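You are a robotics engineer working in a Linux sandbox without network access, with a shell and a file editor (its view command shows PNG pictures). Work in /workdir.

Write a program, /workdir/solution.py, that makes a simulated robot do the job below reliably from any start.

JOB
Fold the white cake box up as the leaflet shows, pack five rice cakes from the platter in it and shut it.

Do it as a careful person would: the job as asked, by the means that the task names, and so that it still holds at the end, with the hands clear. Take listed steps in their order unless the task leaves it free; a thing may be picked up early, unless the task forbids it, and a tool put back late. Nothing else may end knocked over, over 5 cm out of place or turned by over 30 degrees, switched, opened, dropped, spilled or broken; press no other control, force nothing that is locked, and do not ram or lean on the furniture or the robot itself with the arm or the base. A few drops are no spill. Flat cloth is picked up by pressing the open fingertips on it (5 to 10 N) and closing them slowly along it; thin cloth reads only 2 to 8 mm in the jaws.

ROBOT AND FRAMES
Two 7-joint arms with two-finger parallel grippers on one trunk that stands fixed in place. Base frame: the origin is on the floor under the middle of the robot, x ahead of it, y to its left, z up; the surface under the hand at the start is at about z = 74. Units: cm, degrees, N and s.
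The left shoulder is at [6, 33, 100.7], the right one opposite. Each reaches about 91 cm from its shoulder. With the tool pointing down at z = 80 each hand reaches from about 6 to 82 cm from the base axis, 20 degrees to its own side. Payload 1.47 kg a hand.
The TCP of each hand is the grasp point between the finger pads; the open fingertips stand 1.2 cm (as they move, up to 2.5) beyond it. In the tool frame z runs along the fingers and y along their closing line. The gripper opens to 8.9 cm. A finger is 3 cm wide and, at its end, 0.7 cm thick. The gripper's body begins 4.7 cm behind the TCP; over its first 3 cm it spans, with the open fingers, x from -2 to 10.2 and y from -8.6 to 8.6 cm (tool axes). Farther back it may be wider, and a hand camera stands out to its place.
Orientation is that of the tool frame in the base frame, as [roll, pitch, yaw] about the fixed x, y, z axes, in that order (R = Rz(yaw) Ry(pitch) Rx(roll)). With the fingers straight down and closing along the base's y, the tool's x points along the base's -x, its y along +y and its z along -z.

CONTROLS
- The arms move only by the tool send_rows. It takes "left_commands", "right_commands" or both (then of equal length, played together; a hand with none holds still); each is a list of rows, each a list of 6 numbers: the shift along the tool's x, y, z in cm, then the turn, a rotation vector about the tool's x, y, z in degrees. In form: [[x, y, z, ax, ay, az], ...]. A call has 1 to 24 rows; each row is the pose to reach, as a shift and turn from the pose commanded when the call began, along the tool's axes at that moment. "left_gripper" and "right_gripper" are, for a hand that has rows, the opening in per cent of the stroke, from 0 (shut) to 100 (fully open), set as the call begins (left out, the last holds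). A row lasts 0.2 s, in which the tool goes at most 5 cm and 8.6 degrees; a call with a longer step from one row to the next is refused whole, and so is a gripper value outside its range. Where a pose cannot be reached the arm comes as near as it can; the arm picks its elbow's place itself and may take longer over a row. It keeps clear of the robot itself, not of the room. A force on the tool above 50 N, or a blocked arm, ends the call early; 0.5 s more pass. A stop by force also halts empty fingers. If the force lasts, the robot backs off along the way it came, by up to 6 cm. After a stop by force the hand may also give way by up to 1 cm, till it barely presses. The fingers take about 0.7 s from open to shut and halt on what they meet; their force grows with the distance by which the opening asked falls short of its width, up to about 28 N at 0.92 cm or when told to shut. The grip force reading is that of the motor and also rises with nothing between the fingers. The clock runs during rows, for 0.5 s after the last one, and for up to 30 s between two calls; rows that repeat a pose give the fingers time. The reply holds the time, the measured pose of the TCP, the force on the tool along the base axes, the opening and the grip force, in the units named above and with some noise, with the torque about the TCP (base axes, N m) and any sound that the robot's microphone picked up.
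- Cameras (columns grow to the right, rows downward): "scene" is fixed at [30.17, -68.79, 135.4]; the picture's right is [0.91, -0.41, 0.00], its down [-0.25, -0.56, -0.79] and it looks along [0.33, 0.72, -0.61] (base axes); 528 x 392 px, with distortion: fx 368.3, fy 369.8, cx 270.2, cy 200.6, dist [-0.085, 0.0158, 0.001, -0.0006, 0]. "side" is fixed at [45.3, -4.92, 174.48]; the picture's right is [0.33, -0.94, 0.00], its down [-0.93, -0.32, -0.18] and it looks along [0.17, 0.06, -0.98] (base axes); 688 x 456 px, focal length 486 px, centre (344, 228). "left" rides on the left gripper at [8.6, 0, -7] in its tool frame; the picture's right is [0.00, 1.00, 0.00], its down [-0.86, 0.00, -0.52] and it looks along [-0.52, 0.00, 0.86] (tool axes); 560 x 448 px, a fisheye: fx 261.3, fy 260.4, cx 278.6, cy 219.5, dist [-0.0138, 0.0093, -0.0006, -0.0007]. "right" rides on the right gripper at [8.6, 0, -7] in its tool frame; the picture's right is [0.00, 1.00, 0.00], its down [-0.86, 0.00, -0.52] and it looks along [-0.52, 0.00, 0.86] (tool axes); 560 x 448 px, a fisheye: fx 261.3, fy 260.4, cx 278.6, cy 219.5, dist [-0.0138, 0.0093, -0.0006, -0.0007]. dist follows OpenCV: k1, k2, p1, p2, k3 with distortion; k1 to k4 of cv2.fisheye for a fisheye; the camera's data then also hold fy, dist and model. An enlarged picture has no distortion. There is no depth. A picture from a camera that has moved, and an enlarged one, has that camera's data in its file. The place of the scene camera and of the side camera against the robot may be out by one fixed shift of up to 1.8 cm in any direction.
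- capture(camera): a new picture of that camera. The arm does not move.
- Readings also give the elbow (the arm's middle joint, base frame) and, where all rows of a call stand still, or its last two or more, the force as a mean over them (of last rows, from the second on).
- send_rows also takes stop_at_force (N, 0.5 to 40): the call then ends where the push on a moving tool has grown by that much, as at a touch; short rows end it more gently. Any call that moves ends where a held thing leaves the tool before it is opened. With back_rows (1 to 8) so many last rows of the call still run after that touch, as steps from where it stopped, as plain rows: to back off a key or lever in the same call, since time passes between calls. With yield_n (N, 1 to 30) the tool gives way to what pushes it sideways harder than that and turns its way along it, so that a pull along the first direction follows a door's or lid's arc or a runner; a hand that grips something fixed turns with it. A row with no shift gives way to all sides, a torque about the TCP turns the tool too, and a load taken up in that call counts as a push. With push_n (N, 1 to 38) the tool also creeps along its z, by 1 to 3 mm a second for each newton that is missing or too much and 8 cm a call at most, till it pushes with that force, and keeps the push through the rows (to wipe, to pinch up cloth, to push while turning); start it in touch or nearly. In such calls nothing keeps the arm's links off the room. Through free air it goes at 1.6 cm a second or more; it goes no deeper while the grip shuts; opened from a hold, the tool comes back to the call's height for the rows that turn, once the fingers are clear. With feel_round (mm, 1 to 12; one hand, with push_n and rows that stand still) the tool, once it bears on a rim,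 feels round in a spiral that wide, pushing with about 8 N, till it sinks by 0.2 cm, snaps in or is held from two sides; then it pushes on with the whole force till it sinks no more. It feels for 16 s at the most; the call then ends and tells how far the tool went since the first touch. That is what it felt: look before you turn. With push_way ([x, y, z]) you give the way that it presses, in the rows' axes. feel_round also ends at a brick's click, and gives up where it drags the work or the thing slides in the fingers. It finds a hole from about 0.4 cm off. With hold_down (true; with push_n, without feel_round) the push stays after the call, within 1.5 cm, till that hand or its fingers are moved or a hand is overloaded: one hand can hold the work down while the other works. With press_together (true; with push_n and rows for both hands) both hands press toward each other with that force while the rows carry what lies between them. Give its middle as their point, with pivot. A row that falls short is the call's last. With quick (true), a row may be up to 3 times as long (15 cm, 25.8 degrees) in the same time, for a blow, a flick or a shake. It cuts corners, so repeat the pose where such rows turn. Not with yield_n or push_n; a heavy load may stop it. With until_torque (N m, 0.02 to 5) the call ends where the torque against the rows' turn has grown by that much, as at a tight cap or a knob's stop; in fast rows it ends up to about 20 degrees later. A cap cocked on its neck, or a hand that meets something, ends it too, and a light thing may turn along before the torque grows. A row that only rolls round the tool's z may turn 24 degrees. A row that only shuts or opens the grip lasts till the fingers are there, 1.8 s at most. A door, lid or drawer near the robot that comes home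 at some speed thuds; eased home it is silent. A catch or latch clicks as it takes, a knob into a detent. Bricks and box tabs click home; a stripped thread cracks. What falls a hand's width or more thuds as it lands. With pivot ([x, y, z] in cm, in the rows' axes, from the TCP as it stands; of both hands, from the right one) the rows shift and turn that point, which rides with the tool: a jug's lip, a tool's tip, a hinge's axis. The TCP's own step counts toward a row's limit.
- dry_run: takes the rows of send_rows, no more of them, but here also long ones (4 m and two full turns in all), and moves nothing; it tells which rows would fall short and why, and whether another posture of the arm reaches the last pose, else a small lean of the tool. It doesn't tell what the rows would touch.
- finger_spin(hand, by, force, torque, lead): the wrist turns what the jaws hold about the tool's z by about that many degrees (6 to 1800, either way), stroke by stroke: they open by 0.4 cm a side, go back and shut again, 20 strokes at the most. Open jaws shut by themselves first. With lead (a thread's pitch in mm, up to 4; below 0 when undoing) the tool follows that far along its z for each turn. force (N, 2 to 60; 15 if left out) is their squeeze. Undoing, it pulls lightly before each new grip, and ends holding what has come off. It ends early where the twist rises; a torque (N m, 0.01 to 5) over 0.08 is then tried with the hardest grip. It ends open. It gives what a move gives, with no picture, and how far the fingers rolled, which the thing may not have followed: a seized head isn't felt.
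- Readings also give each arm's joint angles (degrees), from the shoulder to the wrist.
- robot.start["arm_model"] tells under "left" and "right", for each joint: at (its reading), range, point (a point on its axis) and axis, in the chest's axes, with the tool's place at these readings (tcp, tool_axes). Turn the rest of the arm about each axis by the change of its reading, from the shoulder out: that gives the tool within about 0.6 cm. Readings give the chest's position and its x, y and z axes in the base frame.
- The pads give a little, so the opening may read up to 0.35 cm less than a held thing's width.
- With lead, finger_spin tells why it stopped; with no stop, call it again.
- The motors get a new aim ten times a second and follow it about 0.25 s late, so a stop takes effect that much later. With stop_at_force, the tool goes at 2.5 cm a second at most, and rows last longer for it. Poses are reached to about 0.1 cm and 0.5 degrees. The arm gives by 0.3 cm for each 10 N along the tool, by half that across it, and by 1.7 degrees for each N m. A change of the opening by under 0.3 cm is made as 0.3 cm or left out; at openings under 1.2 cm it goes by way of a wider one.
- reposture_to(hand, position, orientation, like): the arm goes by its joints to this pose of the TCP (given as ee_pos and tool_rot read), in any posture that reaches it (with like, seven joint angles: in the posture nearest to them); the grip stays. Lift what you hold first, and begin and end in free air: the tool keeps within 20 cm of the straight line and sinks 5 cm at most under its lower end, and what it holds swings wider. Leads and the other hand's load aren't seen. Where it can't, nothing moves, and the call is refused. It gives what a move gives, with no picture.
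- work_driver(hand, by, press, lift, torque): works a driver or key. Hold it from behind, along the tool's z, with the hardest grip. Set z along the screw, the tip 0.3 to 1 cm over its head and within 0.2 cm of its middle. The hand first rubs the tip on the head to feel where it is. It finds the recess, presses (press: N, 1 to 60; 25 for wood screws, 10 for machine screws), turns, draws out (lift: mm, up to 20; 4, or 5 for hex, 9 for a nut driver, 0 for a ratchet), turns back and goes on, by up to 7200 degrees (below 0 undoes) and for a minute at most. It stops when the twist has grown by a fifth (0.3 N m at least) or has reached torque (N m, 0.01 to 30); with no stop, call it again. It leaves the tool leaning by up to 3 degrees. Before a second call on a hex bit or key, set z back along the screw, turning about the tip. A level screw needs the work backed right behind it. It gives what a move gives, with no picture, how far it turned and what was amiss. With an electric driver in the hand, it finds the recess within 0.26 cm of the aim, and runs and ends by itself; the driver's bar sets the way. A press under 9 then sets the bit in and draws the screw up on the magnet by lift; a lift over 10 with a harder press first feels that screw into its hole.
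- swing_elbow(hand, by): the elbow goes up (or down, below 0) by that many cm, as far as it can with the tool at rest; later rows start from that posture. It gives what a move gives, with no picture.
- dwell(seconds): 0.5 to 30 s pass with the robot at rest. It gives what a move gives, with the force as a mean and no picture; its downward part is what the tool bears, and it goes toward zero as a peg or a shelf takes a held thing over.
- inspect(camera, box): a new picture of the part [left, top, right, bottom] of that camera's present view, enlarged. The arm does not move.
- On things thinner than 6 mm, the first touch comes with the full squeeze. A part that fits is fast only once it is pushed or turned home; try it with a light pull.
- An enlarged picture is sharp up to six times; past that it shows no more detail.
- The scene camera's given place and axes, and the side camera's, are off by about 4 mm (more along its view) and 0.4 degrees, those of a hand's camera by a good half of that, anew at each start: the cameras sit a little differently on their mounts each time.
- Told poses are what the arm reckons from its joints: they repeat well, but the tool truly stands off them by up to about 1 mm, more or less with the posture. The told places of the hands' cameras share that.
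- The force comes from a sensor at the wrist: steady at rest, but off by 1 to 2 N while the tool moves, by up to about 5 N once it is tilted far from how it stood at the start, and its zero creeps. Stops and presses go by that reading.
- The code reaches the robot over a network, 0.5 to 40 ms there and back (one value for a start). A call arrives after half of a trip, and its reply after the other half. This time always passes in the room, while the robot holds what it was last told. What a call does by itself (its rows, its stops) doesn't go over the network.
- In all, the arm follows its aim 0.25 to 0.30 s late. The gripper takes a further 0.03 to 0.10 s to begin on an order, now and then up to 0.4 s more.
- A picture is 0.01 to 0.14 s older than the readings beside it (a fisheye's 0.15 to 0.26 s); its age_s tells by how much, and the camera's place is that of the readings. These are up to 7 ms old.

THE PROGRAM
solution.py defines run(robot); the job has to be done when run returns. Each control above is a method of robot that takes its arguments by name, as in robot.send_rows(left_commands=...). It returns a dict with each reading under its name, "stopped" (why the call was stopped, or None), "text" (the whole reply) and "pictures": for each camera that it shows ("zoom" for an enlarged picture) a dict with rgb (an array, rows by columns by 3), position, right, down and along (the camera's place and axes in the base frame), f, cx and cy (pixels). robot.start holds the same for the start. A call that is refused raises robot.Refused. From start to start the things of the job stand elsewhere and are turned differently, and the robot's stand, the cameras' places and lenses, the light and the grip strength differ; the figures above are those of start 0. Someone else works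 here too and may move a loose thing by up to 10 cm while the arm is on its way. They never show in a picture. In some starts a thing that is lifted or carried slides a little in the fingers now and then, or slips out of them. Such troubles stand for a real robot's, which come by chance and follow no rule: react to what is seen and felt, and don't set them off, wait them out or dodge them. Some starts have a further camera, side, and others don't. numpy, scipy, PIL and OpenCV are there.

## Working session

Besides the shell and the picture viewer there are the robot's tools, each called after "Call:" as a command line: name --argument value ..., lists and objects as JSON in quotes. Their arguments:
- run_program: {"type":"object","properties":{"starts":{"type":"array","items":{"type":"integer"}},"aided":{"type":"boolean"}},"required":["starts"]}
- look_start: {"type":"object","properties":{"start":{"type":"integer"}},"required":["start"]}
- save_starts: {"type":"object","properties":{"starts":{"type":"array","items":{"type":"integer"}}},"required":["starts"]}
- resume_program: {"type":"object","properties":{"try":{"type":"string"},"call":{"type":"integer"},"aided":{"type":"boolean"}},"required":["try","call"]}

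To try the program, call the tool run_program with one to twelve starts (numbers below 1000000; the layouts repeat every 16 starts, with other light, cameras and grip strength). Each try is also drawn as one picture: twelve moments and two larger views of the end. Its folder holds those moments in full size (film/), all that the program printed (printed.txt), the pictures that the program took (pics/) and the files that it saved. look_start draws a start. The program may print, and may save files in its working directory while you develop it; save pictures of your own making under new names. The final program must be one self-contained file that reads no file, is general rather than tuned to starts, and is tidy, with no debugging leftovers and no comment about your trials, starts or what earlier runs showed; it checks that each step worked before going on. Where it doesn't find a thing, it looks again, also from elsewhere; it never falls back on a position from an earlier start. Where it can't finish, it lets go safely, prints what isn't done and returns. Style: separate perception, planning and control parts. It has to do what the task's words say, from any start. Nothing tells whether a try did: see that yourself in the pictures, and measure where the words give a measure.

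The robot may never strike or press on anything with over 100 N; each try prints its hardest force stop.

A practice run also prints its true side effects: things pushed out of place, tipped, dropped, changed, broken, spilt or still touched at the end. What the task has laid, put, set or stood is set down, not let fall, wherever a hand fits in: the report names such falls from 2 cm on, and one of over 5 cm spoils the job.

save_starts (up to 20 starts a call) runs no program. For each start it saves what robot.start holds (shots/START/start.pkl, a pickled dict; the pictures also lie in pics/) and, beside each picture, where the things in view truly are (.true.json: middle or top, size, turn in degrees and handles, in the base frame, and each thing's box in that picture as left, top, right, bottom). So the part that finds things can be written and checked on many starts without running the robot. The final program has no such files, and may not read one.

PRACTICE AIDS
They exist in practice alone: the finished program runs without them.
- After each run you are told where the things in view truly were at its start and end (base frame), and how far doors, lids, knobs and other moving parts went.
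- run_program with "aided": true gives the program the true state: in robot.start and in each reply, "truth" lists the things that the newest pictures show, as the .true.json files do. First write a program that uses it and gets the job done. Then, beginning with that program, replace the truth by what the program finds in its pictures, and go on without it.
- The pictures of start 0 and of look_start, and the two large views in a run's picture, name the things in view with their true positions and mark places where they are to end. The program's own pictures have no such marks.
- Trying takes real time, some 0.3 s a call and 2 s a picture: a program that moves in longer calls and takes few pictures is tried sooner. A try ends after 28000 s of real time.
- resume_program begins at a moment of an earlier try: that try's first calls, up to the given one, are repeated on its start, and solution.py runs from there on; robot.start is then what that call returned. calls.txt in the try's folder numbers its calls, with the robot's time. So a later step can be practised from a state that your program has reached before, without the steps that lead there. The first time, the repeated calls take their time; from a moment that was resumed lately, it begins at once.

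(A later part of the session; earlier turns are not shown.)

```bash
cd /workdir; cat dev/lib.py dev/ops.py dev/ops2.py
```

```text
import numpy as np, cv2, time
np.set_printoptions(suppress=True,linewidth=200)
from scipy.spatial.transform import Rotation as Rot
from PIL import Image
A=lambda *a: np.array(a,float)
def rot(axis,deg):
    axis=np.asarray(axis,float); return Rot.from_rotvec(axis/np.linalg.norm(axis)*np.radians(deg)).as_matrix()
X,Y,Z=np.eye(3)
def frame(z,x):
    z=np.asarray(z,float);z=z/np.linalg.norm(z);x=np.asarray(x,float);x=x-z*(x@z);x/=np.linalg.norm(x)
    return np.column_stack([x,np.cross(z,x),z])
TIP=lambda w: float(np.interp(w,[0,1.5,3,4.5,6,7.5,8.9],[2.43,2.52,2.5,2.37,2.13,1.77,1.27]))
class Fail(Exception): pass
class Bot:
    def __init__(s,robot):
        s.r=robot; s.s=robot.start; s.cmd={}; s.T={}
        for h in('left','right'): s.sync(h)
        s.note(s.s); s.n=0
    def note(s,r):
        for l in r.get('text','').split('\n'):
            if 'heard' in l: print('  >>',getattr(s,'n',0),l)
        c=[t for t in r.get('truth',[]) or [] if t['name']=='rice cake']
        if c: s.cakes=c
        for t in r.get('truth',[]) or []:
            s.T[t['name'].replace('white cake box','').strip() or 'box']=t
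    def pose(s,h): return np.array(s.s[h+'_ee_pos'],float),Rot.from_euler('xyz',s.s[h+'_tool_rot'],degrees=True).as_matrix()
    def sync(s,h): s.cmd[h]=s.pose(h)
    def F(s,h): return np.array(s.s[h+'_wrist_force'])
    def dense(s,h,way,step,turn):
        p,R=s.cmd[h]; out=[]
        for p1,R1 in way:
            w=Rot.from_matrix(R.T@R1).as_rotvec()
            n=max(1,int(np.ceil(max(np.linalg.norm(p1-p)/step,np.degrees(np.linalg.norm(w))/turn)-1e-6)))
            out+=[(p+(p1-p)*(i+1)/n,R@Rot.from_rotvec(w*(i+1)/n).as_matrix()) for i in range(n)]
            p,R=p1,R1
        return out
    def go(s,step=3,turn=7,grip=None,ok=False,quiet=False,**kw):
        ways={h:s.dense(h,kw.pop(h),step,turn) for h in('left','right') if h in kw}
        n=max(len(w) for w in ways.values())
        for h,w in ways.items(): w+= [w[-1]]*(n-len(w))
        for k in range(0,n,24):
            a=dict(kw)
            for h,w in ways.items():
                p,R=s.cmd[h]
                a[h+'_commands']=[[float(v) for v in np.r_[R.T@(q-p),Rot.from_matrix(R.T@Q).as_rotvec(degrees=True)]] for q,Q in w[k:k+24]]
                s.cmd[h]=w[k:k+24][-1]
                if grip and h in grip and k==0: a[h+'_gripper']=float(np.clip(grip[h]/8.9*100,0,100))
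            s.s=s.r.send_rows(**a); s.n+=1; s.note(s.s)
            ex=[l for l in s.s['text'].split('\n') if not any(l.startswith(x) for x in('clock','left_','right_','chest','truth','heard')) and 'joints allow' not in l and 'so far' not in l]
            if ex and not quiet: print(f'  !{s.n}',' | '.join(ex).replace('the force on the tool changed by as much as was asked; the commanded pose now lies on the row\'s line, as far along as the tool got','touch')[:260])
            short=any('out of reach' in l for l in ex)
            if s.s['stopped'] or short:
                for h in ways: s.sync(h)
                if s.s['stopped'] and 'left the tool' in s.s['stopped']:
                    return s.go(step=step,turn=turn,**{h:[w[-1]] for h,w in ways.items()},**kw)
                if not ok and not ('stop_at_force' in kw and not short): raise Fail(s.s['stopped'] or 'short')
                return False
        return True
    def grip(s,h,w): s.go(grip={h:w},**{h:[s.cmd[h]]})
    def pic(s,cam='scene',box=None):
        r=s.r.inspect(camera=cam,box=[int(v) for v in box]) if box is not None else s.r.capture(camera=cam)
        s.note(r); s.n+=1
        return list(r['pictures'].values())[0]
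    def boxframe(s):
        b=s.T['box']; s.o=A(b['centre'][0],b['centre'][1],74.0); s.B=rot(Z,b['yaw'])
    def W(s,p,R): return s.o+s.B@np.asarray(p,float), s.B@R
    def tip(s,p,R,w=0,dy=0,dx=0):
        return s.W(np.asarray(p,float)-R@A(dx,dy,TIP(w)),R)
    def ang(s,*names):
        return ' '.join(f"{k}={t['now']:.0f}" for k,t in s.T.items() if 'now' in t and (k in names if names else abs(t['now'])>0.6))+' box %s %s tilt %s'%(s.T['box']['centre'],s.T['box']['yaw'],s.T['box']['tilt'])
    def rep(s,h,tag=''):
        p,R=s.pose(h); w=s.s[h+'_gripper_width']
        print(f"[{s.n}] {tag} {h[0]} tcp",np.round(s.B.T@(p-s.o),2),'F',np.round(s.B.T@s.F(h),1),'T',np.round(s.B.T@np.array(s.s[h+'_ft_torque']),2),'w',w,s.s[h+'_grasp_force'])
    def shot(s,cam='scene',c=(0,0,3),rad=18):
        P=s.r.start['pictures'].get(cam) if not hasattr(s,'P'+cam) else getattr(s,'P'+cam)
        if P is None:
            P=s.pic(cam); setattr(s,'P'+cam,P)
        v=s.o+s.B@np.array(c,float)-P['position']; d=v@P['along']
        u=P['cx']+P['f']*(v@P['right'])/d; w=P['cy']+P['f']*(v@P['down'])/d; r=P['f']*rad/d
        H,Wd=P['rgb'].shape[:2]
        return s.pic(cam,[max(0,u-r),max(0,w-r*.75),min(Wd,u+r),min(H,w+r*.75)])
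def down(yaw):
    "tool straight down, camera toward base azimuth yaw"
    return frame(-Z,rot(Z,yaw)@X)
def yaw_of(R,h):
    a=np.degrees(np.arctan2(R[1,0],R[0,0]))
    lo=-215 if h=='left' else -150
    return (a-lo)%360+lo
def turnway(b,h,p,yaw,n=None):
    p0,R0=b.cmd[h]; y0=yaw_of(R0,h); n=max(1,int(abs(yaw-y0)/40)+1)
    return [(p0+(p-p0)*(i+1)/n,down(y0+(yaw-y0)*(i+1)/n)) for i in range(n)]
OTHER={'left':'right','right':'left'}
cs=lambda a:(np.cos(np.radians(a)),np.sin(np.radians(a)))
def lean(R,toward,deg):
    "tilt so that the top of the tool leans toward a box direction"
    return rot(np.cross(Z,toward),deg)@R if deg else R
def cam(d): return frame(-Z,d)
def travel(b,z=14,grip=None,**targets):
    "up, turn by the free way, over"
    ups={h:[(A(*b.cmd[h][0][:2],max(b.cmd[h][0][2],74+z)),b.cmd[h][1])] for h in targets}
    if any(ups[h][0][0][2]-b.cmd[h][0][2]>.3 for h in ups):
        b.go(**ups)
        for h in ups: b.sync(h)
    for h in targets: elbow(b,h)
    ways={}
    for h,(p,R) in targets.items():
        p0,R0=b.cmd[h]; p1=A(p[0],p[1],max(p[2],74+z))
        sh=A(6,33 if h=='left' else -33,0)
        radial=lambda p,t:(lambda v:np.degrees(np.arctan2(v[1],v[0])))(p-sh+Rot.from_rotvec(t).apply(Z)*22)
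        def split(p,R):
            T=Rot.align_vectors([R[:,2]],[-Z])[0]; x=T.as_matrix().T@R[:,0]; t=T.as_rotvec()
            return t,(np.degrees(np.arctan2(x[1],x[0]))-radial(p,t)+180)%360-180
        (t0,y0),(t1,y1)=split(p0,R0),split(p1,R)
        j=b.s[h+'_joint angles'][6]*(1 if h=='left' else -1); y0+=360*round((j-y0)/360)
        n=int(max(abs(y1-y0)/7,np.linalg.norm(p1-p0)/3.5,np.degrees(np.linalg.norm(t1-t0))/4))+1
        ways[h]=[]
        for f in np.arange(1,n+1)/n:
            q,t=p0+(p1-p0)*f,t0+(t1-t0)*f
            ways[h].append((q,Rot.from_rotvec(t).as_matrix()@down(radial(q,t)+y0+(y1-y0)*f)))
        ways[h].append((p,R))
    if len(ways)==2:
        def worst(order):
            cur={h:b.cmd[h] for h in OTHER}; m=99
            for h in order:
                S=spheres(OTHER[h],*cur[OTHER[h]],6)[0]
                m=min([m]+[gap(spheres(h,*q,6)[0],S) for q in ways[h][:-1:2]]); cur[h]=ways[h][-1]
            return m
        for h in max((('left','right'),('right','left')),key=worst): b.go(step=4,turn=8.4,grip=grip,**{h:ways[h]})
    else: b.go(step=4,turn=8.4,grip=grip,**ways)
def holdpose(b,xy,camdir,toward=None,deg=0,z=.7):
    R=lean(cam(camdir),toward,deg)
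    low=max((R@A(sx*1.5,sy*.62,0))[2] for sx in(-1,1) for sy in(-1,1))
    return b.tip(A(xy[0],xy[1],z+low),R)
def press(b,h,n=30):
    R=b.cmd[h][1]
    b.go(push_n=n,hold_down=True,push_way=list(R.T@-Z),**{h:[b.cmd[h]]*5})
def padpose(b,out,camdir,w,tilt):
    R=lean(cam(camdir),out,tilt); sg=np.sign(R[:,1]@out)
    return lambda p:b.tip(p,R,w=w,dy=sg*w/2)
def show(b,h,tag,*names):
    print(f'[{b.n}]',tag,np.round(b.B.T@b.F(h),1),b.ang(*names))

def about(b,pose,point,axis,deg):
    "pose turned about a line given in the box frame"
    M=rot(b.B@np.asarray(axis,float),deg); c=b.o+b.B@np.asarray(point,float)
    return c+M@(pose[0]-c),M@pose[1]
def pushgo(b,h,way,n=30,**kw):
    return b.go(push_n=n,hold_down=True,push_way=list(b.cmd[h][1].T@-Z),**{h:way},**kw)

def elbow(b,h):
    E=posture(h,*b.cmd[h])['E']; e=np.array(b.s[h+'_elbow'])
    if np.linalg.norm(E-e)>2.5 and E[2]-e[2]>.3:
        b.s=b.r.swing_elbow(hand=h,by=float(max(1,E[2]-e[2]))); b.n+=1; b.sync(h)

def wait(b,t): b.s=b.r.dwell(seconds=t); b.n+=1; b.note(b.s)
def angles(b): return {**getattr(b,'A',{}),**{k:t['now'] for k,t in b.T.items() if 'now' in t}}
def walls(b,ang=None):
    ang=angles(b) if ang is None else ang
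    P=np.vstack([rim(n,ang) for n in PANELS]); P=P[P[:,2]>.8]
    P=np.vstack([P,A(0,0,-50)])
    return np.c_[b.o+P@b.B.T,np.full(len(P),.15)]
def pick_holder(b,options,spot,leans=(0,14,27),say=True):
    "options: (hand, [(p,R,w)..], tag); returns the best option and holder pose"
    W=walls(b); best=None
    for h,keys,tag in options:
        S=[spheres(h,*k) for k in keys]; m0=min(ease(q) for _,q in S); S=np.vstack([s for s,_ in S]); o=OTHER[h]
        if best and m0<best[0]: continue
        xy=spot(tag) if callable(spot) else spot
        for deg in leans:
            for la in (range(0,360,45) if deg else [0]):
                for ca in range(0,360,30):
                    pose=holdpose(b,xy,rot(Z,ca)@X,rot(Z,la)@X,deg)
                    H,q=spheres(o,*pose,0); m=min(m0,ease(q),4)-deg*.02-abs(q['roll'])*.002
                    if best and m<best[0]: continue
                    m=min(m,gap(H,W)*2+1-deg*.02,gap(H,S)-deg*.02)
                    if not best or m>best[0]: best=(m,h,tag,pose,(deg,la,ca))
    if say: print('plan %.1f'%best[0],best[1],best[2],best[4])
    return best[1:4]
def lift(b,h,Q,out,r,N=15,top=44,curl=None):
    "Q(d,z): pose with the pad d from the hinge and the tip z high"
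    n=b.B@out; b.go(step=.5,**{h:[Q(r+.7,.5)]}); F0=b.F(h); z=-.1
    for k in range(5):
        b.go(step=.3,**{h:[Q(r+.7,z)]}); fz=(b.F(h)-F0)[2]
        if fz>2: break
        z-=.1
    if 0: print('  seat z %.2f F %.1f err %.2f'%(z,fz,(b.pose(h)[0]-Q(r+.7,0)[0])[2]))
    d=r-1.2; f0=F0@n
    for k in range(3):
        b.go(step=.4,**{h:[Q(d,z)]}); f=b.F(h)@n-f0
        if f>N-2: break
        if k<2: d-=min(.8,(N-f)/10)
    give=(b.pose(h)[0]-Q(d,z)[0])@n+.012*f; shift=d+give-r
    print('  push %.1f N give %.2f shift %.2f'%(f,give,shift),(b.B.T@(A(*b.T['box']['centre'])-b.o)).round(1)[:2])
    way=[Q(d,.2)]
    for a in np.linspace(3,top,14):
        c,s=cs(a)
        if curl:
            e,t=curl(a); way.append(Q(e[0]+(d-r)*(.35+.65*cs(t)[0]),e[1]+.1-.3*cs(t)[1]))
        else: way.append(Q(r*c+d-r,r*s+.1))
    b.go(step=.45,**{h:way}); b.o=b.o+n*shift*.7
def side(b,s,top=114,then=None):
    nm=SIDE[s]+' side'; out=X*s; opts=[]
    for h in OTHER:
        for e in(1,-1):
            for y in (0,):
                P=padpose(b,out,Y*e,6,4.5); hinge=A(s*8.65,y,0)
                keys=[(*P(hinge+out*d+Z*z),6) for d,z in((5.8,0),(3.6,0),(3,3),(0,3))]
                if then is None or then(h,e): opts.append((h,keys,(e,y)))
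    h,(e,y),hp=pick_holder(b,opts,lambda t:(-s*5,t[1])); o=OTHER[h]
    P=padpose(b,out,Y*e,6,4.5); hinge=A(s*8.65,y,0); Q=lambda d,z:P(hinge+out*d+Z*z)
    travel(b,grip={h:6,o:0},**{h:Q(5.8,1),o:hp}); press(b,o)
    b.pic(h); b.boxframe(); lift(b,h,Q,out,4.8); b.pic(h)
    b.go(step=.8,**{h:[Q(5.4,3),Q(5.4,.2)]}); show(b,h,'rest',nm)
    if angles(b)[nm]<7: raise Fail('lift')
    b.go(step=.45,**{h:[Q(3.7,.2),Q(3.4,.8),Q(2.9,1.6),Q(2.2,2.2),Q(1.2,2.3),Q(.15,1.8)]})
    R=cam(Y*e); g=b.tip(hinge+Z*1.9,R,0)
    b.go(step=.8,grip={h:0},**{h:[g]*2+[g]})
    retreat(b,o)
    return h,e
def park(b,h):
    travel(b,z=10,**{h:(A(48,18,96) if h=='left' else A(42,-48,96),down(-40 if h=='left' else 20))})
def overbend(b,h,s,top):
    nm=SIDE[s]+' side'; g=b.cmd[h]; c=A(s*8.65,0,.15)
    b.go(turn=4,**{h:[about(b,g,c,-Y*s,a) for a in np.linspace(0,top-90,13)[1:]]}); wait(b,9); b.pic(h); show(b,h,'over')
    b.go(turn=6,**{h:[about(b,g,c,-Y*s,a) for a in np.linspace(top-90,-9,11)[1:]]})
    b.go(grip={h:3},**{h:[b.cmd[h]]*2}); b.pic(h); show(b,h,'rest')
def ear_keys(b,s,e,c,w=4.2):
    R=cam(Y*c); L=5.95 if e<0 else 5.45
    K=lambda u,v,w=w:b.tip(A(s*(u-w/2),e*v,2),R,w)
    return K,[K(16,12.3),K(10.1,12.3),K(10.1,8),K(8.85,6.5),K(8.85,8.3-L*.8)]
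def ears(b,e,alpha=148):
    opts=[]
    for h in OTHER:
        for c in(1,-1): opts.append((h,[(*k,4.2) for s in(1,-1) for k in ear_keys(b,s,e,c)[1]],c))
    h,c,hp=pick_holder(b,opts,(0,-e*5.5),leans=(0,14,27)); o=OTHER[h]
    travel(b,z=10,grip={h:4.2,o:0},**{h:b.tip(A(0,e*13,8),cam(Y*c)),o:hp}); press(b,o,20)
    for s in(1,-1):
        nm=SIDE[s]+(' back' if e>0 else ' front')+' ear'; L=5.95 if e<0 else 5.45
        b.pic(h); b.boxframe(); K,keys=ear_keys(b,s,e,c)
        travel(b,z=10,grip={h:4.2},**{h:keys[0]})
        b.go(step=.9,**{h:keys[1:]}); w=.45+L*cs(alpha)[1]
        b.go(grip={h:w},**{h:[K(8.85,8.3-L*.8,w)]*2}); wait(b,9); b.pic(h); show(b,h,'over',nm,SIDE[s]+' side')
        p,R=b.cmd[h]; b.go(step=1,**{h:[(p+Z*5,R)]}); b.pic(h); show(b,h,'rest',nm,SIDE[s]+' side')
def slide(b,h,xy,yaw):
    p,R=b.cmd[h]; lp,lR=b.B.T@(p-b.o),b.B.T@R
    y0=np.degrees(np.arctan2(b.B[1,0],b.B[0,0])); dy=(yaw-y0+180)%360-180; way=[]; o1=A(*xy,74)
    for f in np.linspace(0,1,int(max(abs(dy)/4,np.linalg.norm(o1-b.o)/2))+2)[1:]:
        B=rot(Z,y0+dy*f); way.append((b.o+(o1-b.o)*f+B@lp,B@lR))
    b.go(**{h:way}); b.o,b.B=o1,rot(Z,yaw)

TRAY={'left side':81,'right side':81,**{f'{a} {c} ear':88 for a in('left','right') for c in('front','back')}}
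FR=('front wall','wall top','inner wall')
def front(b):
    out=-Y; hinge=A(0,-8.15,0); opts=[]
    def inner(c,d,z,tilt,w):
        R=lean(cam(X*c),out,tilt); return b.tip(hinge+out*d+Z*z,R,w,dy=-np.sign(R[:,1]@out)*w/2)
    for h in OTHER:
        for c in(1,-1):
            P=padpose(b,out,X*c,6,4.5)
            opts.append((h,[(*P(hinge+out*d+Z*z),6) for d,z in((11,0),(0,8),(-3.5,5.5))]+[(*inner(c,-3.9,5.6,30,4.7),4.7),(*inner(c,-1,1.5,0,1),1)],c))
    h,c,hp=pick_holder(b,opts,(0,5.5),leans=(14,27)); o=OTHER[h]
    P=padpose(b,out,X*c,6,4.5); Q=lambda d,z:P(hinge+out*d+Z*z)
    travel(b,grip={h:6,o:0},**{h:Q(11.2,1),o:hp}); press(b,o)
    b.pic(h); b.boxframe(); lift(b,h,Q,out,10.15,N=11,top=36,curl=lambda a:(4.82*A(*cs(a))+.66*A(*cs(a*1.66))+4.67*A(*cs(a*2.25)),a*2.25)); b.pic(h); show(b,h,'lifted',*FR)
    P=padpose(b,out,X*c,6,14)
    b.go(step=1,**{h:[Q(8,8),Q(11,6),Q(11,.4)]}); show(b,h,'rest',*FR)
    b.go(step=.8,**{h:[Q(*k) for k in((9.4,.4),(8.8,2),(7.6,4),(5.8,5.8),(3.8,6.9))]}); b.pic(h); show(b,h,'up',*FR)
    b.go(step=.6,**{h:[Q(*k) for k in((1.5,7.4),(-1,7.2),(-3.2,6.2))]}); wait(b,6); b.pic(h); show(b,h,'over',*FR,'left side','right side')
    if angles(b)['front wall']<60: raise Fail('front')
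    b.go(step=1.2,**{h:[Q(-1,7.2),Q(1.5,7.4),Q(4,7.4)]}); show(b,h,'rest',*FR)
    b.go(grip={h:4.7},**{h:[Q(11,7.4),inner(c,6.5,6.8,30,4.7)]}); b.pic(h); show(b,h,'rest',*FR)
    b.go(step=.7,**{h:[inner(c,d,z,30,4.7) for d,z in((3.8,7),(1.5,7.5),(-1,7.3),(-3.2,6.3))]}); show(b,h,'again',*FR)
    for a,tilt in((0,30),(20,22),(40,12),(55,5),(68,0),(79,0),(90,0)):
        g=cs((90+a)/2); ca,sa=cs(a); d=-.66*g[1]-3.4*ca-.15*sa; z=4.97+.66*g[0]-3.4*sa+.15*ca; w=(.15-d)/cs(tilt)[0]
        b.go(step=.4,turn=3,grip={h:w},**{h:[inner(c,d,z,tilt,w)]}); b.pic(h); show(b,h,'a=%d w=%.2f'%(a,b.s[h+'_gripper_width']),*FR,'left side','right side')
        if a in(0,40,90): b.shot(c=(0,-7,3),rad=13)
    b.go(grip={h:3},**{h:[b.cmd[h]]*2}); p,R=b.cmd[h]; b.go(**{h:[(p+Z*8,R)]}); b.pic(h); show(b,h,'end')
DONE={'left side':89,'right side':89,**{f'{a} {c} ear':88 for a in('left','right') for c in('front','back')},'front wall':90,'wall top':80,'inner wall':100}
def crease(b,nm,hinge,out,r,spot,top,N=15):
    opts=[]; ax=np.cross(out,Z); k=r/4.8
    for h in OTHER:
        for e in(1,-1):
            P=padpose(b,out,ax*e,6,4.5); g=b.tip(hinge+Z*1.3,cam(ax*e))
            if ease(posture(h,*about(b,g,hinge,ax,top-90)))>.5: opts.append((h,[(*P(hinge+out*d+Z*z),6) for d,z in((r+1,0),(r-1.2,0),(r*.6,3),(0,3))],e))
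    h,e,hp=pick_holder(b,opts,spot); o=OTHER[h]
    P=padpose(b,out,ax*e,6,4.5); Q=lambda d,z:P(hinge+out*d+Z*z)
    travel(b,grip={h:6,o:0},**{h:Q(r+1,1),o:hp}); press(b,o)
    b.pic(h); b.boxframe(); lift(b,h,Q,out,r,N=N); b.pic(h)
    b.go(step=.8,**{h:[Q(r+.6,3*k),Q(r+.6,.2)]}); show(b,h,'rest',nm)
    if angles(b)[nm]<7: raise Fail('lift')
    b.go(step=.45,**{h:[Q(d*k,z*k) for d,z in((3.7,.2),(3.4,.8),(2.9,1.6),(2.2,2.2),(1.2,2.3),(.15,1.8))]})
    g=b.tip(hinge+Z*1.5,cam(ax*e),0); b.go(step=.8,grip={h:0},**{h:[g]*3})
    retreat(b,o); park(b,o); c=hinge+Z*.15
    b.go(turn=4,**{h:[about(b,g,c,ax,a) for a in np.linspace(0,top-90,13)[1:]]}); wait(b,9); b.pic(h); show(b,h,'over',nm)
    b.go(turn=6,**{h:[about(b,g,c,ax,a) for a in np.linspace(top-90,top*.6-92,11)[1:]]})
    b.go(grip={h:3},**{h:[b.cmd[h]]*2}); b.pic(h); show(b,h,'rest',nm); b.A[nm]=angles(b)[nm]; b.boxframe()

def retreat(b,h):
    p,R=b.cmd[h]; b.go(**{h:[(p+Z*1.5,R),(p+Z*2-R[:,2]*7,R)]}); b.sync(h)
```

```bash
cd /workdir; cat dev/e15.py dev/e16.py dev/e17.py; cat dev/mk dev/tv.py dev/mont.py; ls runs
```

```text
def run(robot):
    b=Bot(robot); b.A=dict(DONE,**{'lid flap':79,'left lid wing':79,'right lid wing':79}); b.pic('scene'); b.boxframe(); h='left'
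    b.pic(h); cakes=[A(*c['centre']) for c in b.cakes]; pl=A(*b.T['platter']['centre'])
    spots=[(-4.6,3.6),(4.6,3.6),(-4.6,-2.8),(4.6,-2.8),(0,0.4)]
    st=lambda:(b.s['left_gripper_width'],b.s['left_grasp_force'])
    for i,(c,sp) in enumerate(zip(cakes,spots)):
        r=c-pl; az=np.degrees(np.arctan2(r[1],r[0]))+90; az=(az+120)%180-120; R=down(az)
        at=lambda z:(A(c[0],c[1],z+TIP(4.4)),R)
        travel(b,z=10,grip={h:6.5},left=at(80))
        if i==0: b.pic(h); b.pic(h,[180,180,380,340])
        b.go(step=1,left=[at(75.35)])
        for w in ((4.2,3.9,3.6),(4.1,3.8),(4.0,3.7),(3.85,),(3.75,))[i]:
            b.go(grip={h:w},left=[b.cmd[h]]*4); print(i,'ask',w,st())
        b.go(step=1,left=[at(82)]); b.pic(h); print('  up',st(),[(k['centre'],k['size']) for k in b.cakes if k['centre'][2]>77])
        if i==0: b.pic(h,[180,180,380,340])
        P=lambda z:b.tip(A(*sp,z),cam(-X),4.4)
        travel(b,z=10,left=P(6)); s1=st(); b.go(step=.8,left=[P(.65)]); print('  down',s1,st(),b.F(h)); b.go(grip={h:5.0},left=[b.cmd[h]]*3); b.go(left=[P(7)])
    park(b,h); b.shot(c=(0,0,3),rad=15); print([k['centre'] for k in b.cakes],b.n)
LD=('back wall','lid','lid flap','left lid wing','right lid wing')
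def bend(b,nm,hinge,out,rho,spot,top):
    opts=[]; ax=np.cross(out,Z)
    pt=lambda a:hinge+Z*.15+rho*(cs(a)[0]*out+cs(a)[1]*Z)+.15*(cs(a)[1]*out-cs(a)[0]*Z)
    for h in OTHER:
        for e in(1,-1):
            P=padpose(b,out,ax*e,2.5,4.5); opts.append((h,[(*P(pt(a)),2.5) for a in(60,110,150)],e))
    h,e,hp=pick_holder(b,opts,spot); o=OTHER[h]; P=padpose(b,out,ax*e,2.5,4.5)
    travel(b,grip={h:2.5,o:0},**{h:P(pt(60)),o:hp}); press(b,o,20); b.pic(h); b.boxframe()
    b.go(step=.5,**{h:[P(pt(a)) for a in np.linspace(70,top,10)]}); wait(b,9); b.pic(h); show(b,h,'over',nm)
    b.go(step=1,**{h:[P(pt(a)) for a in np.linspace(top,70,6)]}); b.pic(h); show(b,h,'rest',nm); b.A[nm]=angles(b)[nm]; retreat(b,o)
def run(robot):
    b=Bot(robot); b.A=dict(DONE,**{'lid flap':79,'left lid wing':79,'right lid wing':79}); b.pic('scene'); b.boxframe(); h,o='right','left'
    for s in(1,-1): bend(b,SIDE[s]+' lid wing',A(s*8.25,22,0),X*s,3,(-s*4.5,22),155)
    park(b,'left'); b.pic(h); b.boxframe()
    g=b.tip(A(0,28.25,1.6),cam(-X)); f=b.tip(A(0,-7.82,2.2),cam(-X))
    travel(b,grip={h:3,o:3},right=g,left=f); b.go(grip={h:0,o:0},right=[g]*4,left=[f]*4)
    c=A(0,8.15,.15); e=A(0,28.25,.15)
    up=lambda a:about(b,about(b,g,e,X,-10-a*.6),c,X,a)
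    b.go(step=1.2,right=[up(a) for a in range(5,56,5)]); wait(b,6); b.pic(h); show(b,h,'lifted',*LD)
    b.go(step=1.2,right=[up(a) for a in range(50,29,-5)]); b.go(grip={h:3},right=[b.cmd[h]]*2); retreat(b,h); b.pic(h); b.shot(c=(0,8,6),rad=22); show(b,h,'rest',*LD)
    print(b.n)
LD=('back wall','lid','lid flap','left lid wing','right lid wing')
def run(robot):
    b=Bot(robot); b.A=dict(DONE); b.pic('scene'); b.boxframe(); h,o='right','left'
    b.go(grip={o:3},left=[b.cmd[o]]*3); b.pic(o); print(b.ang(*FR)); retreat(b,o)
    RL=lean(cam(-X),-Y,27); sg=np.sign(RL[:,1]@Y); G=lambda y,z:b.tip(A(0,y,z),RL,0,dy=sg*.62)
    def U(y,z,t,w=8):
        R=lean(cam(-X),Y,t); return b.tip(A(0,y,z),R,w,dy=-np.sign(R[:,1]@Y)*w/2)
    travel(b,z=12,grip={o:0},left=G(-6.72,6.1)); press(b,o,15)
    travel(b,z=22,grip={h:0},right=U(31,4,50,0))
    b.go(step=1.5,right=[U(8.15+r*cs(a)[0],r*cs(a)[1],50,0) for a,r in((12,19.5),(20,19),(30,19),(40,19),(50,19),(60,19),(70,18.5),(80,17),(88,15))]); b.pic(h); show(b,h,'up',*LD)
    L=lambda f,s,t:U(8.15-s*cs(f)[0]+.15*cs(f)[1],4.97+s*cs(f)[1]+.15*cs(f)[0],t)
    b.go(grip={h:8},step=1,right=[L(92,10,50)]*1+[L(f,s,50) for f,s in((80,9),(70,8),(60,7.3),(45,7.1))]); b.pic(h); show(b,h,45,*LD); b.shot(c=(0,0,6),rad=16)
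    b.go(left=[G(-7.5,6.6),G(-12,7)]); b.sync(o)
    def fork(f):
        s=np.interp(f,[0,15,45],[7.7,7.5,7.1]); v=A(s*cs(f)[0]+.1,1.1+s*cs(f)[1]); return L(f,s,np.degrees(np.arctan2(v[1],v[0])))
    b.go(step=.5,right=[fork(f) for f in(40,35,30,25,22)]); b.pic(h); b.pic(o); show(b,h,22,*LD); b.shot(c=(0,0,6),rad=16)
    def flap(f,th,r=2.3):
        u=15.28*cs(f)[0]+r*cs(f-th)[0]-.15*cs(f-th)[1]; return G(8.15-u,4.97+15.28*cs(f)[1]+r*cs(f-th)[1]+.15*cs(f-th)[0])
    b.go(step=.5,left=[flap(22,t) for t in(30,55,70,85,103)]); b.pic(o); show(b,o,'tuck',*LD); b.shot(c=(0,0,6),rad=16)
    for fs in((20,18,16),(14,12.5)):
        b.go(right=[fork(f) for f in fs],left=[flap(f,103) for f in fs],stop_at_force=15); b.pic(o); show(b,o,fs,*LD); b.rep(h)
    b.go(step=.5,left=[G(-9,6.6),G(-12,8)]); b.pic(o); show(b,h,'in',*LD)
    b.go(step=.4,right=[fork(f) for f in(9,6,3,0,-2)],stop_at_force=20); b.pic(o); show(b,h,'down',*LD); wait(b,10)
    retreat(b,h); b.pic(o); b.pic(h); show(b,h,'free',*LD); park(b,h); wait(b,20); b.shot(c=(0,0,6),rad=16); print(b.n,b.ang())
#!/bin/bash
cd /workdir; cat dev/lib.py "$@" > solution.py
import pickle,json,sys,time,glob
for f in sorted(glob.glob('/workdir/src/[012]*.py')): exec(open(f).read())
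np.set_printoptions(suppress=True,linewidth=200,precision=2)
def spheres_of(s):
    return np.vstack([Postures(h,[Pose(np.array(s[h+'_ee_pos']),Rotation.from_euler('xyz',s[h+'_tool_rot'],degrees=True).as_matrix())],s[h+'_gripper_width']).spheres[0] for h in HANDS])
def start(i):
    s=pickle.load(open(f'/workdir/shots/{i}/start.pkl','rb')); T={}; C=[]
    for c in s['pictures']:
        for t in json.load(open(f'/workdir/shots/{i}/pics/000_{c}.true.json'))['things']:
            T[t['name']]=t
            if t['name']=='rice cake': C.append(t['centre'])
    return [View(h,s['pictures'][h],spheres_of(s),np.zeros(6)) for h in HANDS],T,np.array(C)
def draw(v,box=None,unsure=()):
    im=(v.rgb*(.45+.55*v.clear[...,None])).astype('u1')[...,::-1].copy()
    if box:
        e=find_edges(v,box,.3,unsure)
        for n in PANELS: cv2.polylines(im,[np.round(v.project(box.to_base(along_polygon(v.face(box,n),1.)))*16).astype(np.int32)],True,(255,120,0),1,cv2.LINE_AA,4)
        for p in e.pixels: cv2.circle(im,tuple(np.round(p).astype(int)),1,(0,0,255),-1)
    return im
def sheet(ims,cols,scale=1):
    ims=ims+[ims[0]*0]*(-len(ims)%cols); M=np.vstack([np.hstack(ims[k:k+cols]) for k in range(0,len(ims),cols)])
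    cv2.imwrite('/workdir/pics/m.png',cv2.resize(M,None,fx=scale,fy=scale,interpolation=cv2.INTER_AREA))
import sys,glob,numpy as np
from PIL import Image,ImageDraw
d=sorted(glob.glob('/workdir/runs/*'))[-1] if sys.argv[1]=='last' else glob.glob('/workdir/runs/'+sys.argv[1]+'*')[0]
pat=sys.argv[2] if len(sys.argv)>2 else '*'
cols=int(sys.argv[3]) if len(sys.argv)>3 else 3
w=int(sys.argv[4]) if len(sys.argv)>4 else 480
fs=[f for f in sorted(glob.glob(d+'/pics/'+pat+'.png')) if '/000_' not in f]
if len(sys.argv)>5: fs=eval('fs['+sys.argv[5]+']')
h=w*3//4
M=Image.new('RGB',(cols*w,((len(fs)+cols-1)//cols)*h))
for i,f in enumerate(fs):
    im=Image.open(f).convert('RGB').resize((w,h),Image.LANCZOS); ImageDraw.Draw(im).text((3,3),f.split('/')[-1][:-4],fill=(255,0,0)); M.paste(im,(i%cols*w,i//cols*h))
M.save('/workdir/pics/m.png'); print(d,len(fs))
002_start0
003_start0
004_start4
005_start2
006_start0
007_start2
008_start2
009_start2
010_start2
011_start2
012_start2
013_start2
014_start2
015_start2
016_start2
017_start9
018_start9
019_start9
020_start7
021_start7
022_start7
023_start7
024_start7
025_start7
026_start7
027_start7
028_start7
029_start2
030_start7
031_start7
032_start7
033_start7
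034_start7
035_start7
036_start7
037_start7
038_start7
039_start7
040_start7
041_start7
```

```bash
cd /workdir; for f in 10 11 12 13 14; do echo "#--- e$f"; cat dev/e$f.py; done | cut -c1-330; for r in 030 033 036 039; do echo == $r; cut -c1-170 runs/${r}*/printed.txt | head -50; done
```

```text
#--- e10
def run(robot):
    b=Bot(robot); b.boxframe(); nm='right side'; h,o='right','left'; out=X
    P=padpose(b,out,Y,6,4.5); hinge=A(8.65,0,0); Q=lambda d,z:P(hinge+out*d+Z*z)
    travel(b,grip={h:6,o:0},**{h:Q(5.8,1),o:holdpose(b,(-6,0),Y,-X,28)}); press(b,o)
    b.pic(h); b.boxframe(); lift(b,h,Q,out,4.8); b.pic(h); show(b,h,'lifted',nm)
    b.go(step=.8,**{h:[Q(5.4,3),Q(5.4,.2)]}); show(b,h,'rest',nm)
    b.go(step=.45,**{h:[Q(3.7,.2),Q(3.4,.8),Q(2.9,1.6),Q(2.2,2.2),Q(1.2,2.3)]}); show(b,h,'up',nm)
    b.go(step=.8,**{h:[Q(5.4,2.3)]}); show(b,h,'rest',nm); b.pic(h); b.boxframe()
    P=padpose(b,out,Y,0,0)
    b.go(**{h:[Q(6,6)]}); b.go(grip={h:0},**{h:[Q(6.5,6),Q(6.5,1.5)]})
    def arc(a):
        c,s=cs(a); return Q(3.6*c+.62+.15*s if a<170 else 3.6*c+.62,max(1.5 if a<90 else 0,3.6*s+.15-.15*c))
    def fold(top,wait=0):
        b.go(step=.7,**{h:[arc(a) for a in np.linspace(40,top,12)]}); f=b.B.T@b.F(h); a1=b.T[nm]['now']; f2=f
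        if wait: b.s=robot.dwell(seconds=wait); f2=b.B.T@b.F(h)
        b.go(step=1,**{h:[arc(a) for a in np.linspace(top,40,8)]+[Q(6.5,1.5)]}); a2=b.T[nm]['now']; b.pic(h)
        print(top,'wait',wait,'peak',a1,f.round(1),f2.round(1),'rest',a2,b.T[nm]['now'])
    for top,wait in[(90,0),(90,0),(90,0),(90,20),(120,0),(140,0),(160,0),(170,0),(178,0),(178,0),(178,10),(185,0)]: fold(top,wait)
    for k in range(2): b.s=robot.dwell(seconds=30); b.pic(h); show(b,h,'later',nm)
#--- e11
def run(robot):
    b=Bot(robot); b.A=dict(TRAY); b.pic('scene'); b.boxframe()
    front(b); park(b,'right'); b.shot(c=(0,-3,3),rad=15); print(b.n,b.ang())
#--- e12
def run(robot):
    b=Bot(robot); b.A=dict(TRAY); b.pic('scene'); b.boxframe(); h='left'
    def st(t):
        b.pic(h); b.rep(h,t); print('    ',b.ang(*FR,'left front ear','right front ear'))
    st('start'); g=b.tip(A(0,-7.82,1.3),cam(-X),0)
    b.go(grip={h:0},**{h:[b.cmd[h]]*4}); st('shut')
    b.go(step=.2,**{h:[(b.cmd[h][0]+Z*.3,b.cmd[h][1])]}); st('up')
    b.go(step=.2,**{h:[(b.cmd[h][0]+Z*.3,b.cmd[h][1])]}); st('up')
    b.go(grip={h:3},**{h:[b.cmd[h]]*2}); b.go(step=.4,**{h:[b.tip(A(0,-6.85,.9),cam(-X),3)]}); st('low')
    b.go(grip={h:0},step=.5,**{h:[b.tip(A(0,-7.82,.9),cam(-X),1)]*4}); st('shut')
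    b.go(grip={h:3},**{h:[b.cmd[h]]*2}); st('open')
#--- e13
def run(robot):
    b=Bot(robot); b.A=dict(DONE); b.pic('scene'); b.boxframe(); h='left'
    b.go(**{'right':[(b.cmd['right'][0]+Z*12,b.cmd['right'][1])]}); b.sync('right'); park(b,'right')
    b.go(grip={h:0},**{h:[b.cmd[h]]*2}); slide(b,h,(46,-2),180); b.go(grip={h:3},**{h:[b.cmd[h]]*2}); b.pic(h); b.boxframe()
    for s in(1,-1): crease(b,SIDE[s]+' lid wing',A(s*8.25,22,0),X*s,3.9,(-s*4.5,22),135)
    crease(b,'lid flap',A(0,28.25,0),Y,3.9,(0,16.5),135)
    park(b,'right'); b.shot(c=(0,10,3),rad=25); print(b.n,b.ang())
#--- e14
LD=('back wall','lid','lid flap','left lid wing','right lid wing')
def run(robot):
    b=Bot(robot); b.A=dict(DONE,**{'lid flap':79,'left lid wing':79,'right lid wing':79}); b.pic('scene'); b.boxframe(); h,o='right','left'
    R=lean(cam(Y),Y,25); Q=lambda d,z:b.tip(A(0,28.25+d,z),R,dx=-1.6)
    travel(b,grip={h:0,o:0},right=Q(2,2.2),left=holdpose(b,(0,15.5),-Y,-Y,20)); press(b,o,20)
    b.go(step=.6,right=[Q(3*cs(a)[0]+.15*cs(a)[1],.15+3*cs(a)[1]-.15*cs(a)[0]+(.5 if a>140 else 0)) for a in range(90,176,12)]); wait(b,9); b.pic(h); show(b,h,'flap',*LD)
    b.go(right=[Q(-1,3),Q(1,6)]); show(b,h,'rest',*LD); retreat(b,o); b.boxframe()
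    g=b.tip(A(0,28.1,1.5),cam(-X)); f=b.tip(A(0,-7.82,2.2),cam(-X))
    travel(b,grip={h:3,o:3},right=g,left=f); b.go(grip={h:0,o:0},right=[g]*3,left=[f]*3)
    c=A(0,8.15,.15); e=A(0,28.25,.15)
    up=lambda a:about(b,about(b,g,e,X,-a*.4),c,X,a)
    b.go(step=1.2,right=[up(a) for a in range(5,51,5)]); wait(b,6); b.pic(h); show(b,h,'lifted',*LD)
    b.go(step=1.2,right=[up(a) for a in range(45,24,-5)]); b.go(grip={h:3},right=[b.cmd[h]]*2); retreat(b,h); b.pic(h); show(b,h,'rest',*LD)
    R=lean(cam(Y),Y,45); P=lambda y,z:b.tip(A(0,y,z),R,dx=-1.6)
    travel(b,z=20,grip={h:0},right=P(31,4.5))
    b.go(step=1.5,right=[P(8.15+18*cs(a)[0],18*cs(a)[1]) for a in range(14,91,8)]); b.pic(h); show(b,h,'up',*LD)
    L=lambda a,r=13.2:P(8.15+r*cs(a)[0]+.15*cs(a)[1],4.97+r*cs(a)[1]-.15*cs(a)[0])
    for a in(110,130,145):
        b.go(step=1.5,right=[L(a-10),L(a)]); b.pic(h); show(b,h,a,*LD)
        if a==110:
            b.go(grip={o:3},left=[f]*2); retreat(b,o); travel(b,z=10,grip={o:0},left=b.tip(A(0,-8.5,2.5),lean(cam(-Y),-Y,40),dx=-1.6))
    b.shot(c=(0,0,6),rad=16)
    for a in(155,163,170,175,179,181):
        b.go(step=.7,right=[L(a)]); b.pic(h); show(b,h,a,*LD)
    wait(b,12); b.go(right=[L(140)]); b.pic(h); show(b,h,'free',*LD); retreat(b,o); park(b,h); b.shot(c=(0,0,6),rad=16); print(b.n,b.ang())
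== 030
plan 1.5 right (1, 0) (14, 225, 180)
  push 14.4 N give 0.96 shift -0.56 [-0.4  0.1]
[15] rest [ 0.1 -0.1  0.1] right side=18 box [57.6, -8.3, 74.1] -170.0 tilt 0
[23] slid [-0.2  0.1  0.3] right side=89 left side=1 box [46.0, -12.2, 74.3] -180.0 tilt 1
[26] over [-0.6  0.6  0.9] right side=136 right front ear=-3 right back ear=-3 left side=1 box [46.2, -12.3, 74.2] 180.0 tilt 1
[29] rest [-0.1  0.1  0. ] right side=80 right front ear=-1 right back ear=-1 left side=1 box [46.0, -12.2, 74.2] 180.0 tilt 0
plan 3.2 right (1, 0) (27, 315, 0)
  push 14.6 N give 1.09 shift -0.11 [0.1 0.2]
[41] rest [-0.2  0.1  0. ] left side=22 box [46.0, -12.6, 74.1] 180.0 tilt 0
[50] over [ 0.8 -0.6  7. ] right side=80 right front ear=-1 right back ear=-1 left side=138 left front ear=-5 left back ear=-5 left lid wing=1 box [46.4, -12.6, 74.1] -18
[53] rest [-0.1  0.1  0. ] right side=80 right front ear=-1 right back ear=-1 left side=81 left front ear=-1 left back ear=-1 left lid wing=1 box [46.1, -12.7, 74.2] -180
plan 2.9 left -1 (27, 90, 180)
[64] over [-0.8  0.4  0.3] right side=89 right front ear=148 box [46.3, -12.6, 74.1] -180.0 tilt 0
[66] rest [ 0.   0.1 -0.3] right side=81 right front ear=88 box [46.4, -12.6, 74.1] -180.0 tilt 0
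[73] over [-1.  -0.3  0.5] left side=88 left front ear=147 box [46.4, -12.6, 74.1] -180.0 tilt 0
[75] rest [-0.4 -0.2  0.2] left side=82 left front ear=87 box [46.4, -12.6, 74.1] -180.0 tilt 0
plan 3.4 right 1 (27, 270, 180)
[85] over [-0.4  0.   0.5] right side=88 right back ear=148 box [46.4, -12.8, 74.1] -180.0 tilt 0
[87] rest [-0.3 -0.1 -0.1] right side=81 right back ear=88 box [46.5, -12.8, 74.1] -180.0 tilt 0
[94] over [-1.5  1.1  0.1] left side=89 left back ear=147 box [46.5, -12.9, 74.1] -180.0 tilt 0
[96] rest [-0.2  0.1 -0.1] left side=82 left back ear=88 box [46.5, -12.9, 74.1] -180.0 tilt 0
103 right side=81 right front ear=88 right back ear=88 left side=82 left front ear=87 left back ear=88 left lid wing=1 box [46.4, -12.8, 74.2] -180.0 tilt 0
== 033
[2] start l tcp [ 0.35 -7.35  4.64] F [-0.4  3.4  7.1] T [ 0.4  -0.04  0.24] w 1.96 27.1
     wall top=93 inner wall=67 front wall=89 right front ear=90 left front ear=90 box [46.9, -13.0, 74.1] -180.0 tilt 0
[4] shut l tcp [ 0.34 -7.36  4.64] F [0.7 3.2 6.9] T [0.37 0.45 0.32] w 1.92 26.8
     wall top=93 inner wall=68 front wall=89 right front ear=90 left front ear=90 box [46.9, -13.0, 74.1] -180.0 tilt 0
[6] up l tcp [ 0.34 -7.38  4.65] F [-1.8  5.4  2. ] T [0.46 0.05 0.22] w 1.92 26.6
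     wall top=92 inner wall=69 front wall=89 right front ear=90 left front ear=90 box [47.0, -13.0, 74.1] -180.0 tilt 0
[8] up l tcp [ 0.36 -7.41  4.73] F [-2.9  6.4 -1.9] T [0.51 0.05 0.15] w 1.89 24.8
     wall top=89 inner wall=73 front wall=89 right front ear=90 left front ear=90 box [46.9, -12.9, 74.2] -180.0 tilt 0
[11] low l tcp [ 0.09 -7.29  2.87] F [0.3 0.5 2.2] T [ 0.15 -0.08  0.02] w 3.04 0.6
     wall top=92 inner wall=68 front wall=89 right front ear=90 left front ear=90 box [46.9, -12.9, 74.1] -180.0 tilt 0
[13] shut l tcp [ 0.04 -7.86  2.97] F [-2.5  8.1  0.7] T [ 0.31 -0.22  0.1 ] w 0.92 28.1
     wall top=70 inner wall=110 front wall=90 right front ear=90 left front ear=90 box [47.0, -12.9, 74.1] -180.0 tilt 0
[15] open l tcp [ 0.08 -7.88  3.  ] F [-0.3 -0.4 -0.1] T [ 0.09 -0.04  0.  ] w 3.0 0.1
     wall top=76 inner wall=103 front wall=90 right front ear=90 left front ear=90 box [47.0, -12.9, 74.1] -180.0 tilt 0
== 036
plan 0.5 right 1 (27, 270, 210)
  push 14.2 N give 0.97 shift -0.54 [-0.5  0.1]
[19] rest [-0.4 -0.2  0.1] right lid wing=16 box [46.8, -2.3, 74.2] 180.0 tilt 0
[28] over [-0.6  0.2  0.8] right lid wing=134 box [46.6, -2.3, 74.2] -180.0 tilt 0
[31] rest [-0.3 -0.2  0.4] right lid wing=79 box [46.4, -2.3, 74.1] -180.0 tilt 0
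plan 3.2 right 1 (27, 0, 0)
  push 15.1 N give 1.00 shift -0.20 [0.2 0.2]
[44] rest [-0.3  0.   0.6] left lid wing=22 box [46.2, -2.8, 74.2] -180.0 tilt 0
[54] over [-0.1 -0.2  7.1] left lid wing=136 box [46.9, -2.9, 74.2] -180.0 tilt 0
[57] rest [-0.5  0.1  0.4] left lid wing=79 box [46.5, -2.8, 74.2] -180.0 tilt 0
plan 3.0 right -1 (27, 270, 270)
  push 19.6 N give 1.29 shift 0.09 [-0.1  0. ]
[70] rest [-0.2  0.1  0.5] lid flap=23 box [46.8, -3.1, 74.2] -180.0 tilt 0
[78] over [-1.   0.2  3.9] lid flap=135 box [46.9, -3.2, 74.2] 180.0 tilt 0
[81] rest [-0.3 -0.1  0.3] lid flap=79 box [46.8, -3.2, 74.1] -180.0 tilt 0
85 inner wall=99 front wall=90 wall top=80 right front ear=90 left front ear=90 right back ear=87 left back ear=87 right side=89 left side=89 right lid wing=79 lid flap=7
== 039
0 ask 4.2 (4.24, 0.2)
  !8 stopped in row 4 (left hand): the held thing left the tool; the commanded pose is now the measured one
0 ask 3.9 (3.93, 2.0)
  !10 stopped in row 4 (left hand): the held thing left the tool; the commanded pose is now the measured one
0 ask 3.6 (3.64, 2.7)
  up (3.64, 3.2) [([51.5, 15.8, 82.7], [4.4, 4.4, 2.2])]
  down (3.64, 2.7) (3.64, 2.9) [ 0.5 -0.1  0.6]
1 ask 4.1 (4.12, 0.6)
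  !23 stopped in row 4 (left hand): the held thing left the tool; the commanded pose is now the measured one
1 ask 3.8 (3.87, 2.0)
  up (3.83, 1.1) [([47.0, 22.6, 82.7], [4.4, 4.4, 2.2])]
  down (3.83, 1.8) (3.83, 1.9) [-0.4  0.4  1.2]
  !34 stopped in row 4 (left hand): the held thing left the tool; the commanded pose is now the measured one
2 ask 4.0 (4.08, 0.8)
2 ask 3.7 (3.68, 3.8)
  up (3.68, 3.9) [([52.1, 29.0, 82.7], [4.4, 4.4, 2.2])]
  down (3.68, 4.3) (3.68, 4.0) [0.5 0.2 0.1]
  !46 stopped in row 4 (left hand): the held thing left the tool; the commanded pose is now the measured one
3 ask 3.85 (4.12, 0.6)
  up (3.8, 0.0) []
  down (3.8, 0.1) (3.8, 0.0) [0.8 0.3 0.5]
4 ask 3.75 (3.72, 3.2)
  up (3.72, 3.1) [([59.3, 18.1, 82.6], [4.4, 4.4, 2.2])]
  down (3.72, 3.8) (3.72, 3.6) [1.1 0.1 1.6]
[[51.4, -6.7, 75.4], [42.2, -6.7, 75.4], [51.4, -0.3, 75.4], [46.8, -3.5, 75.4], [59.7, 27.4, 76.1]] 67
```

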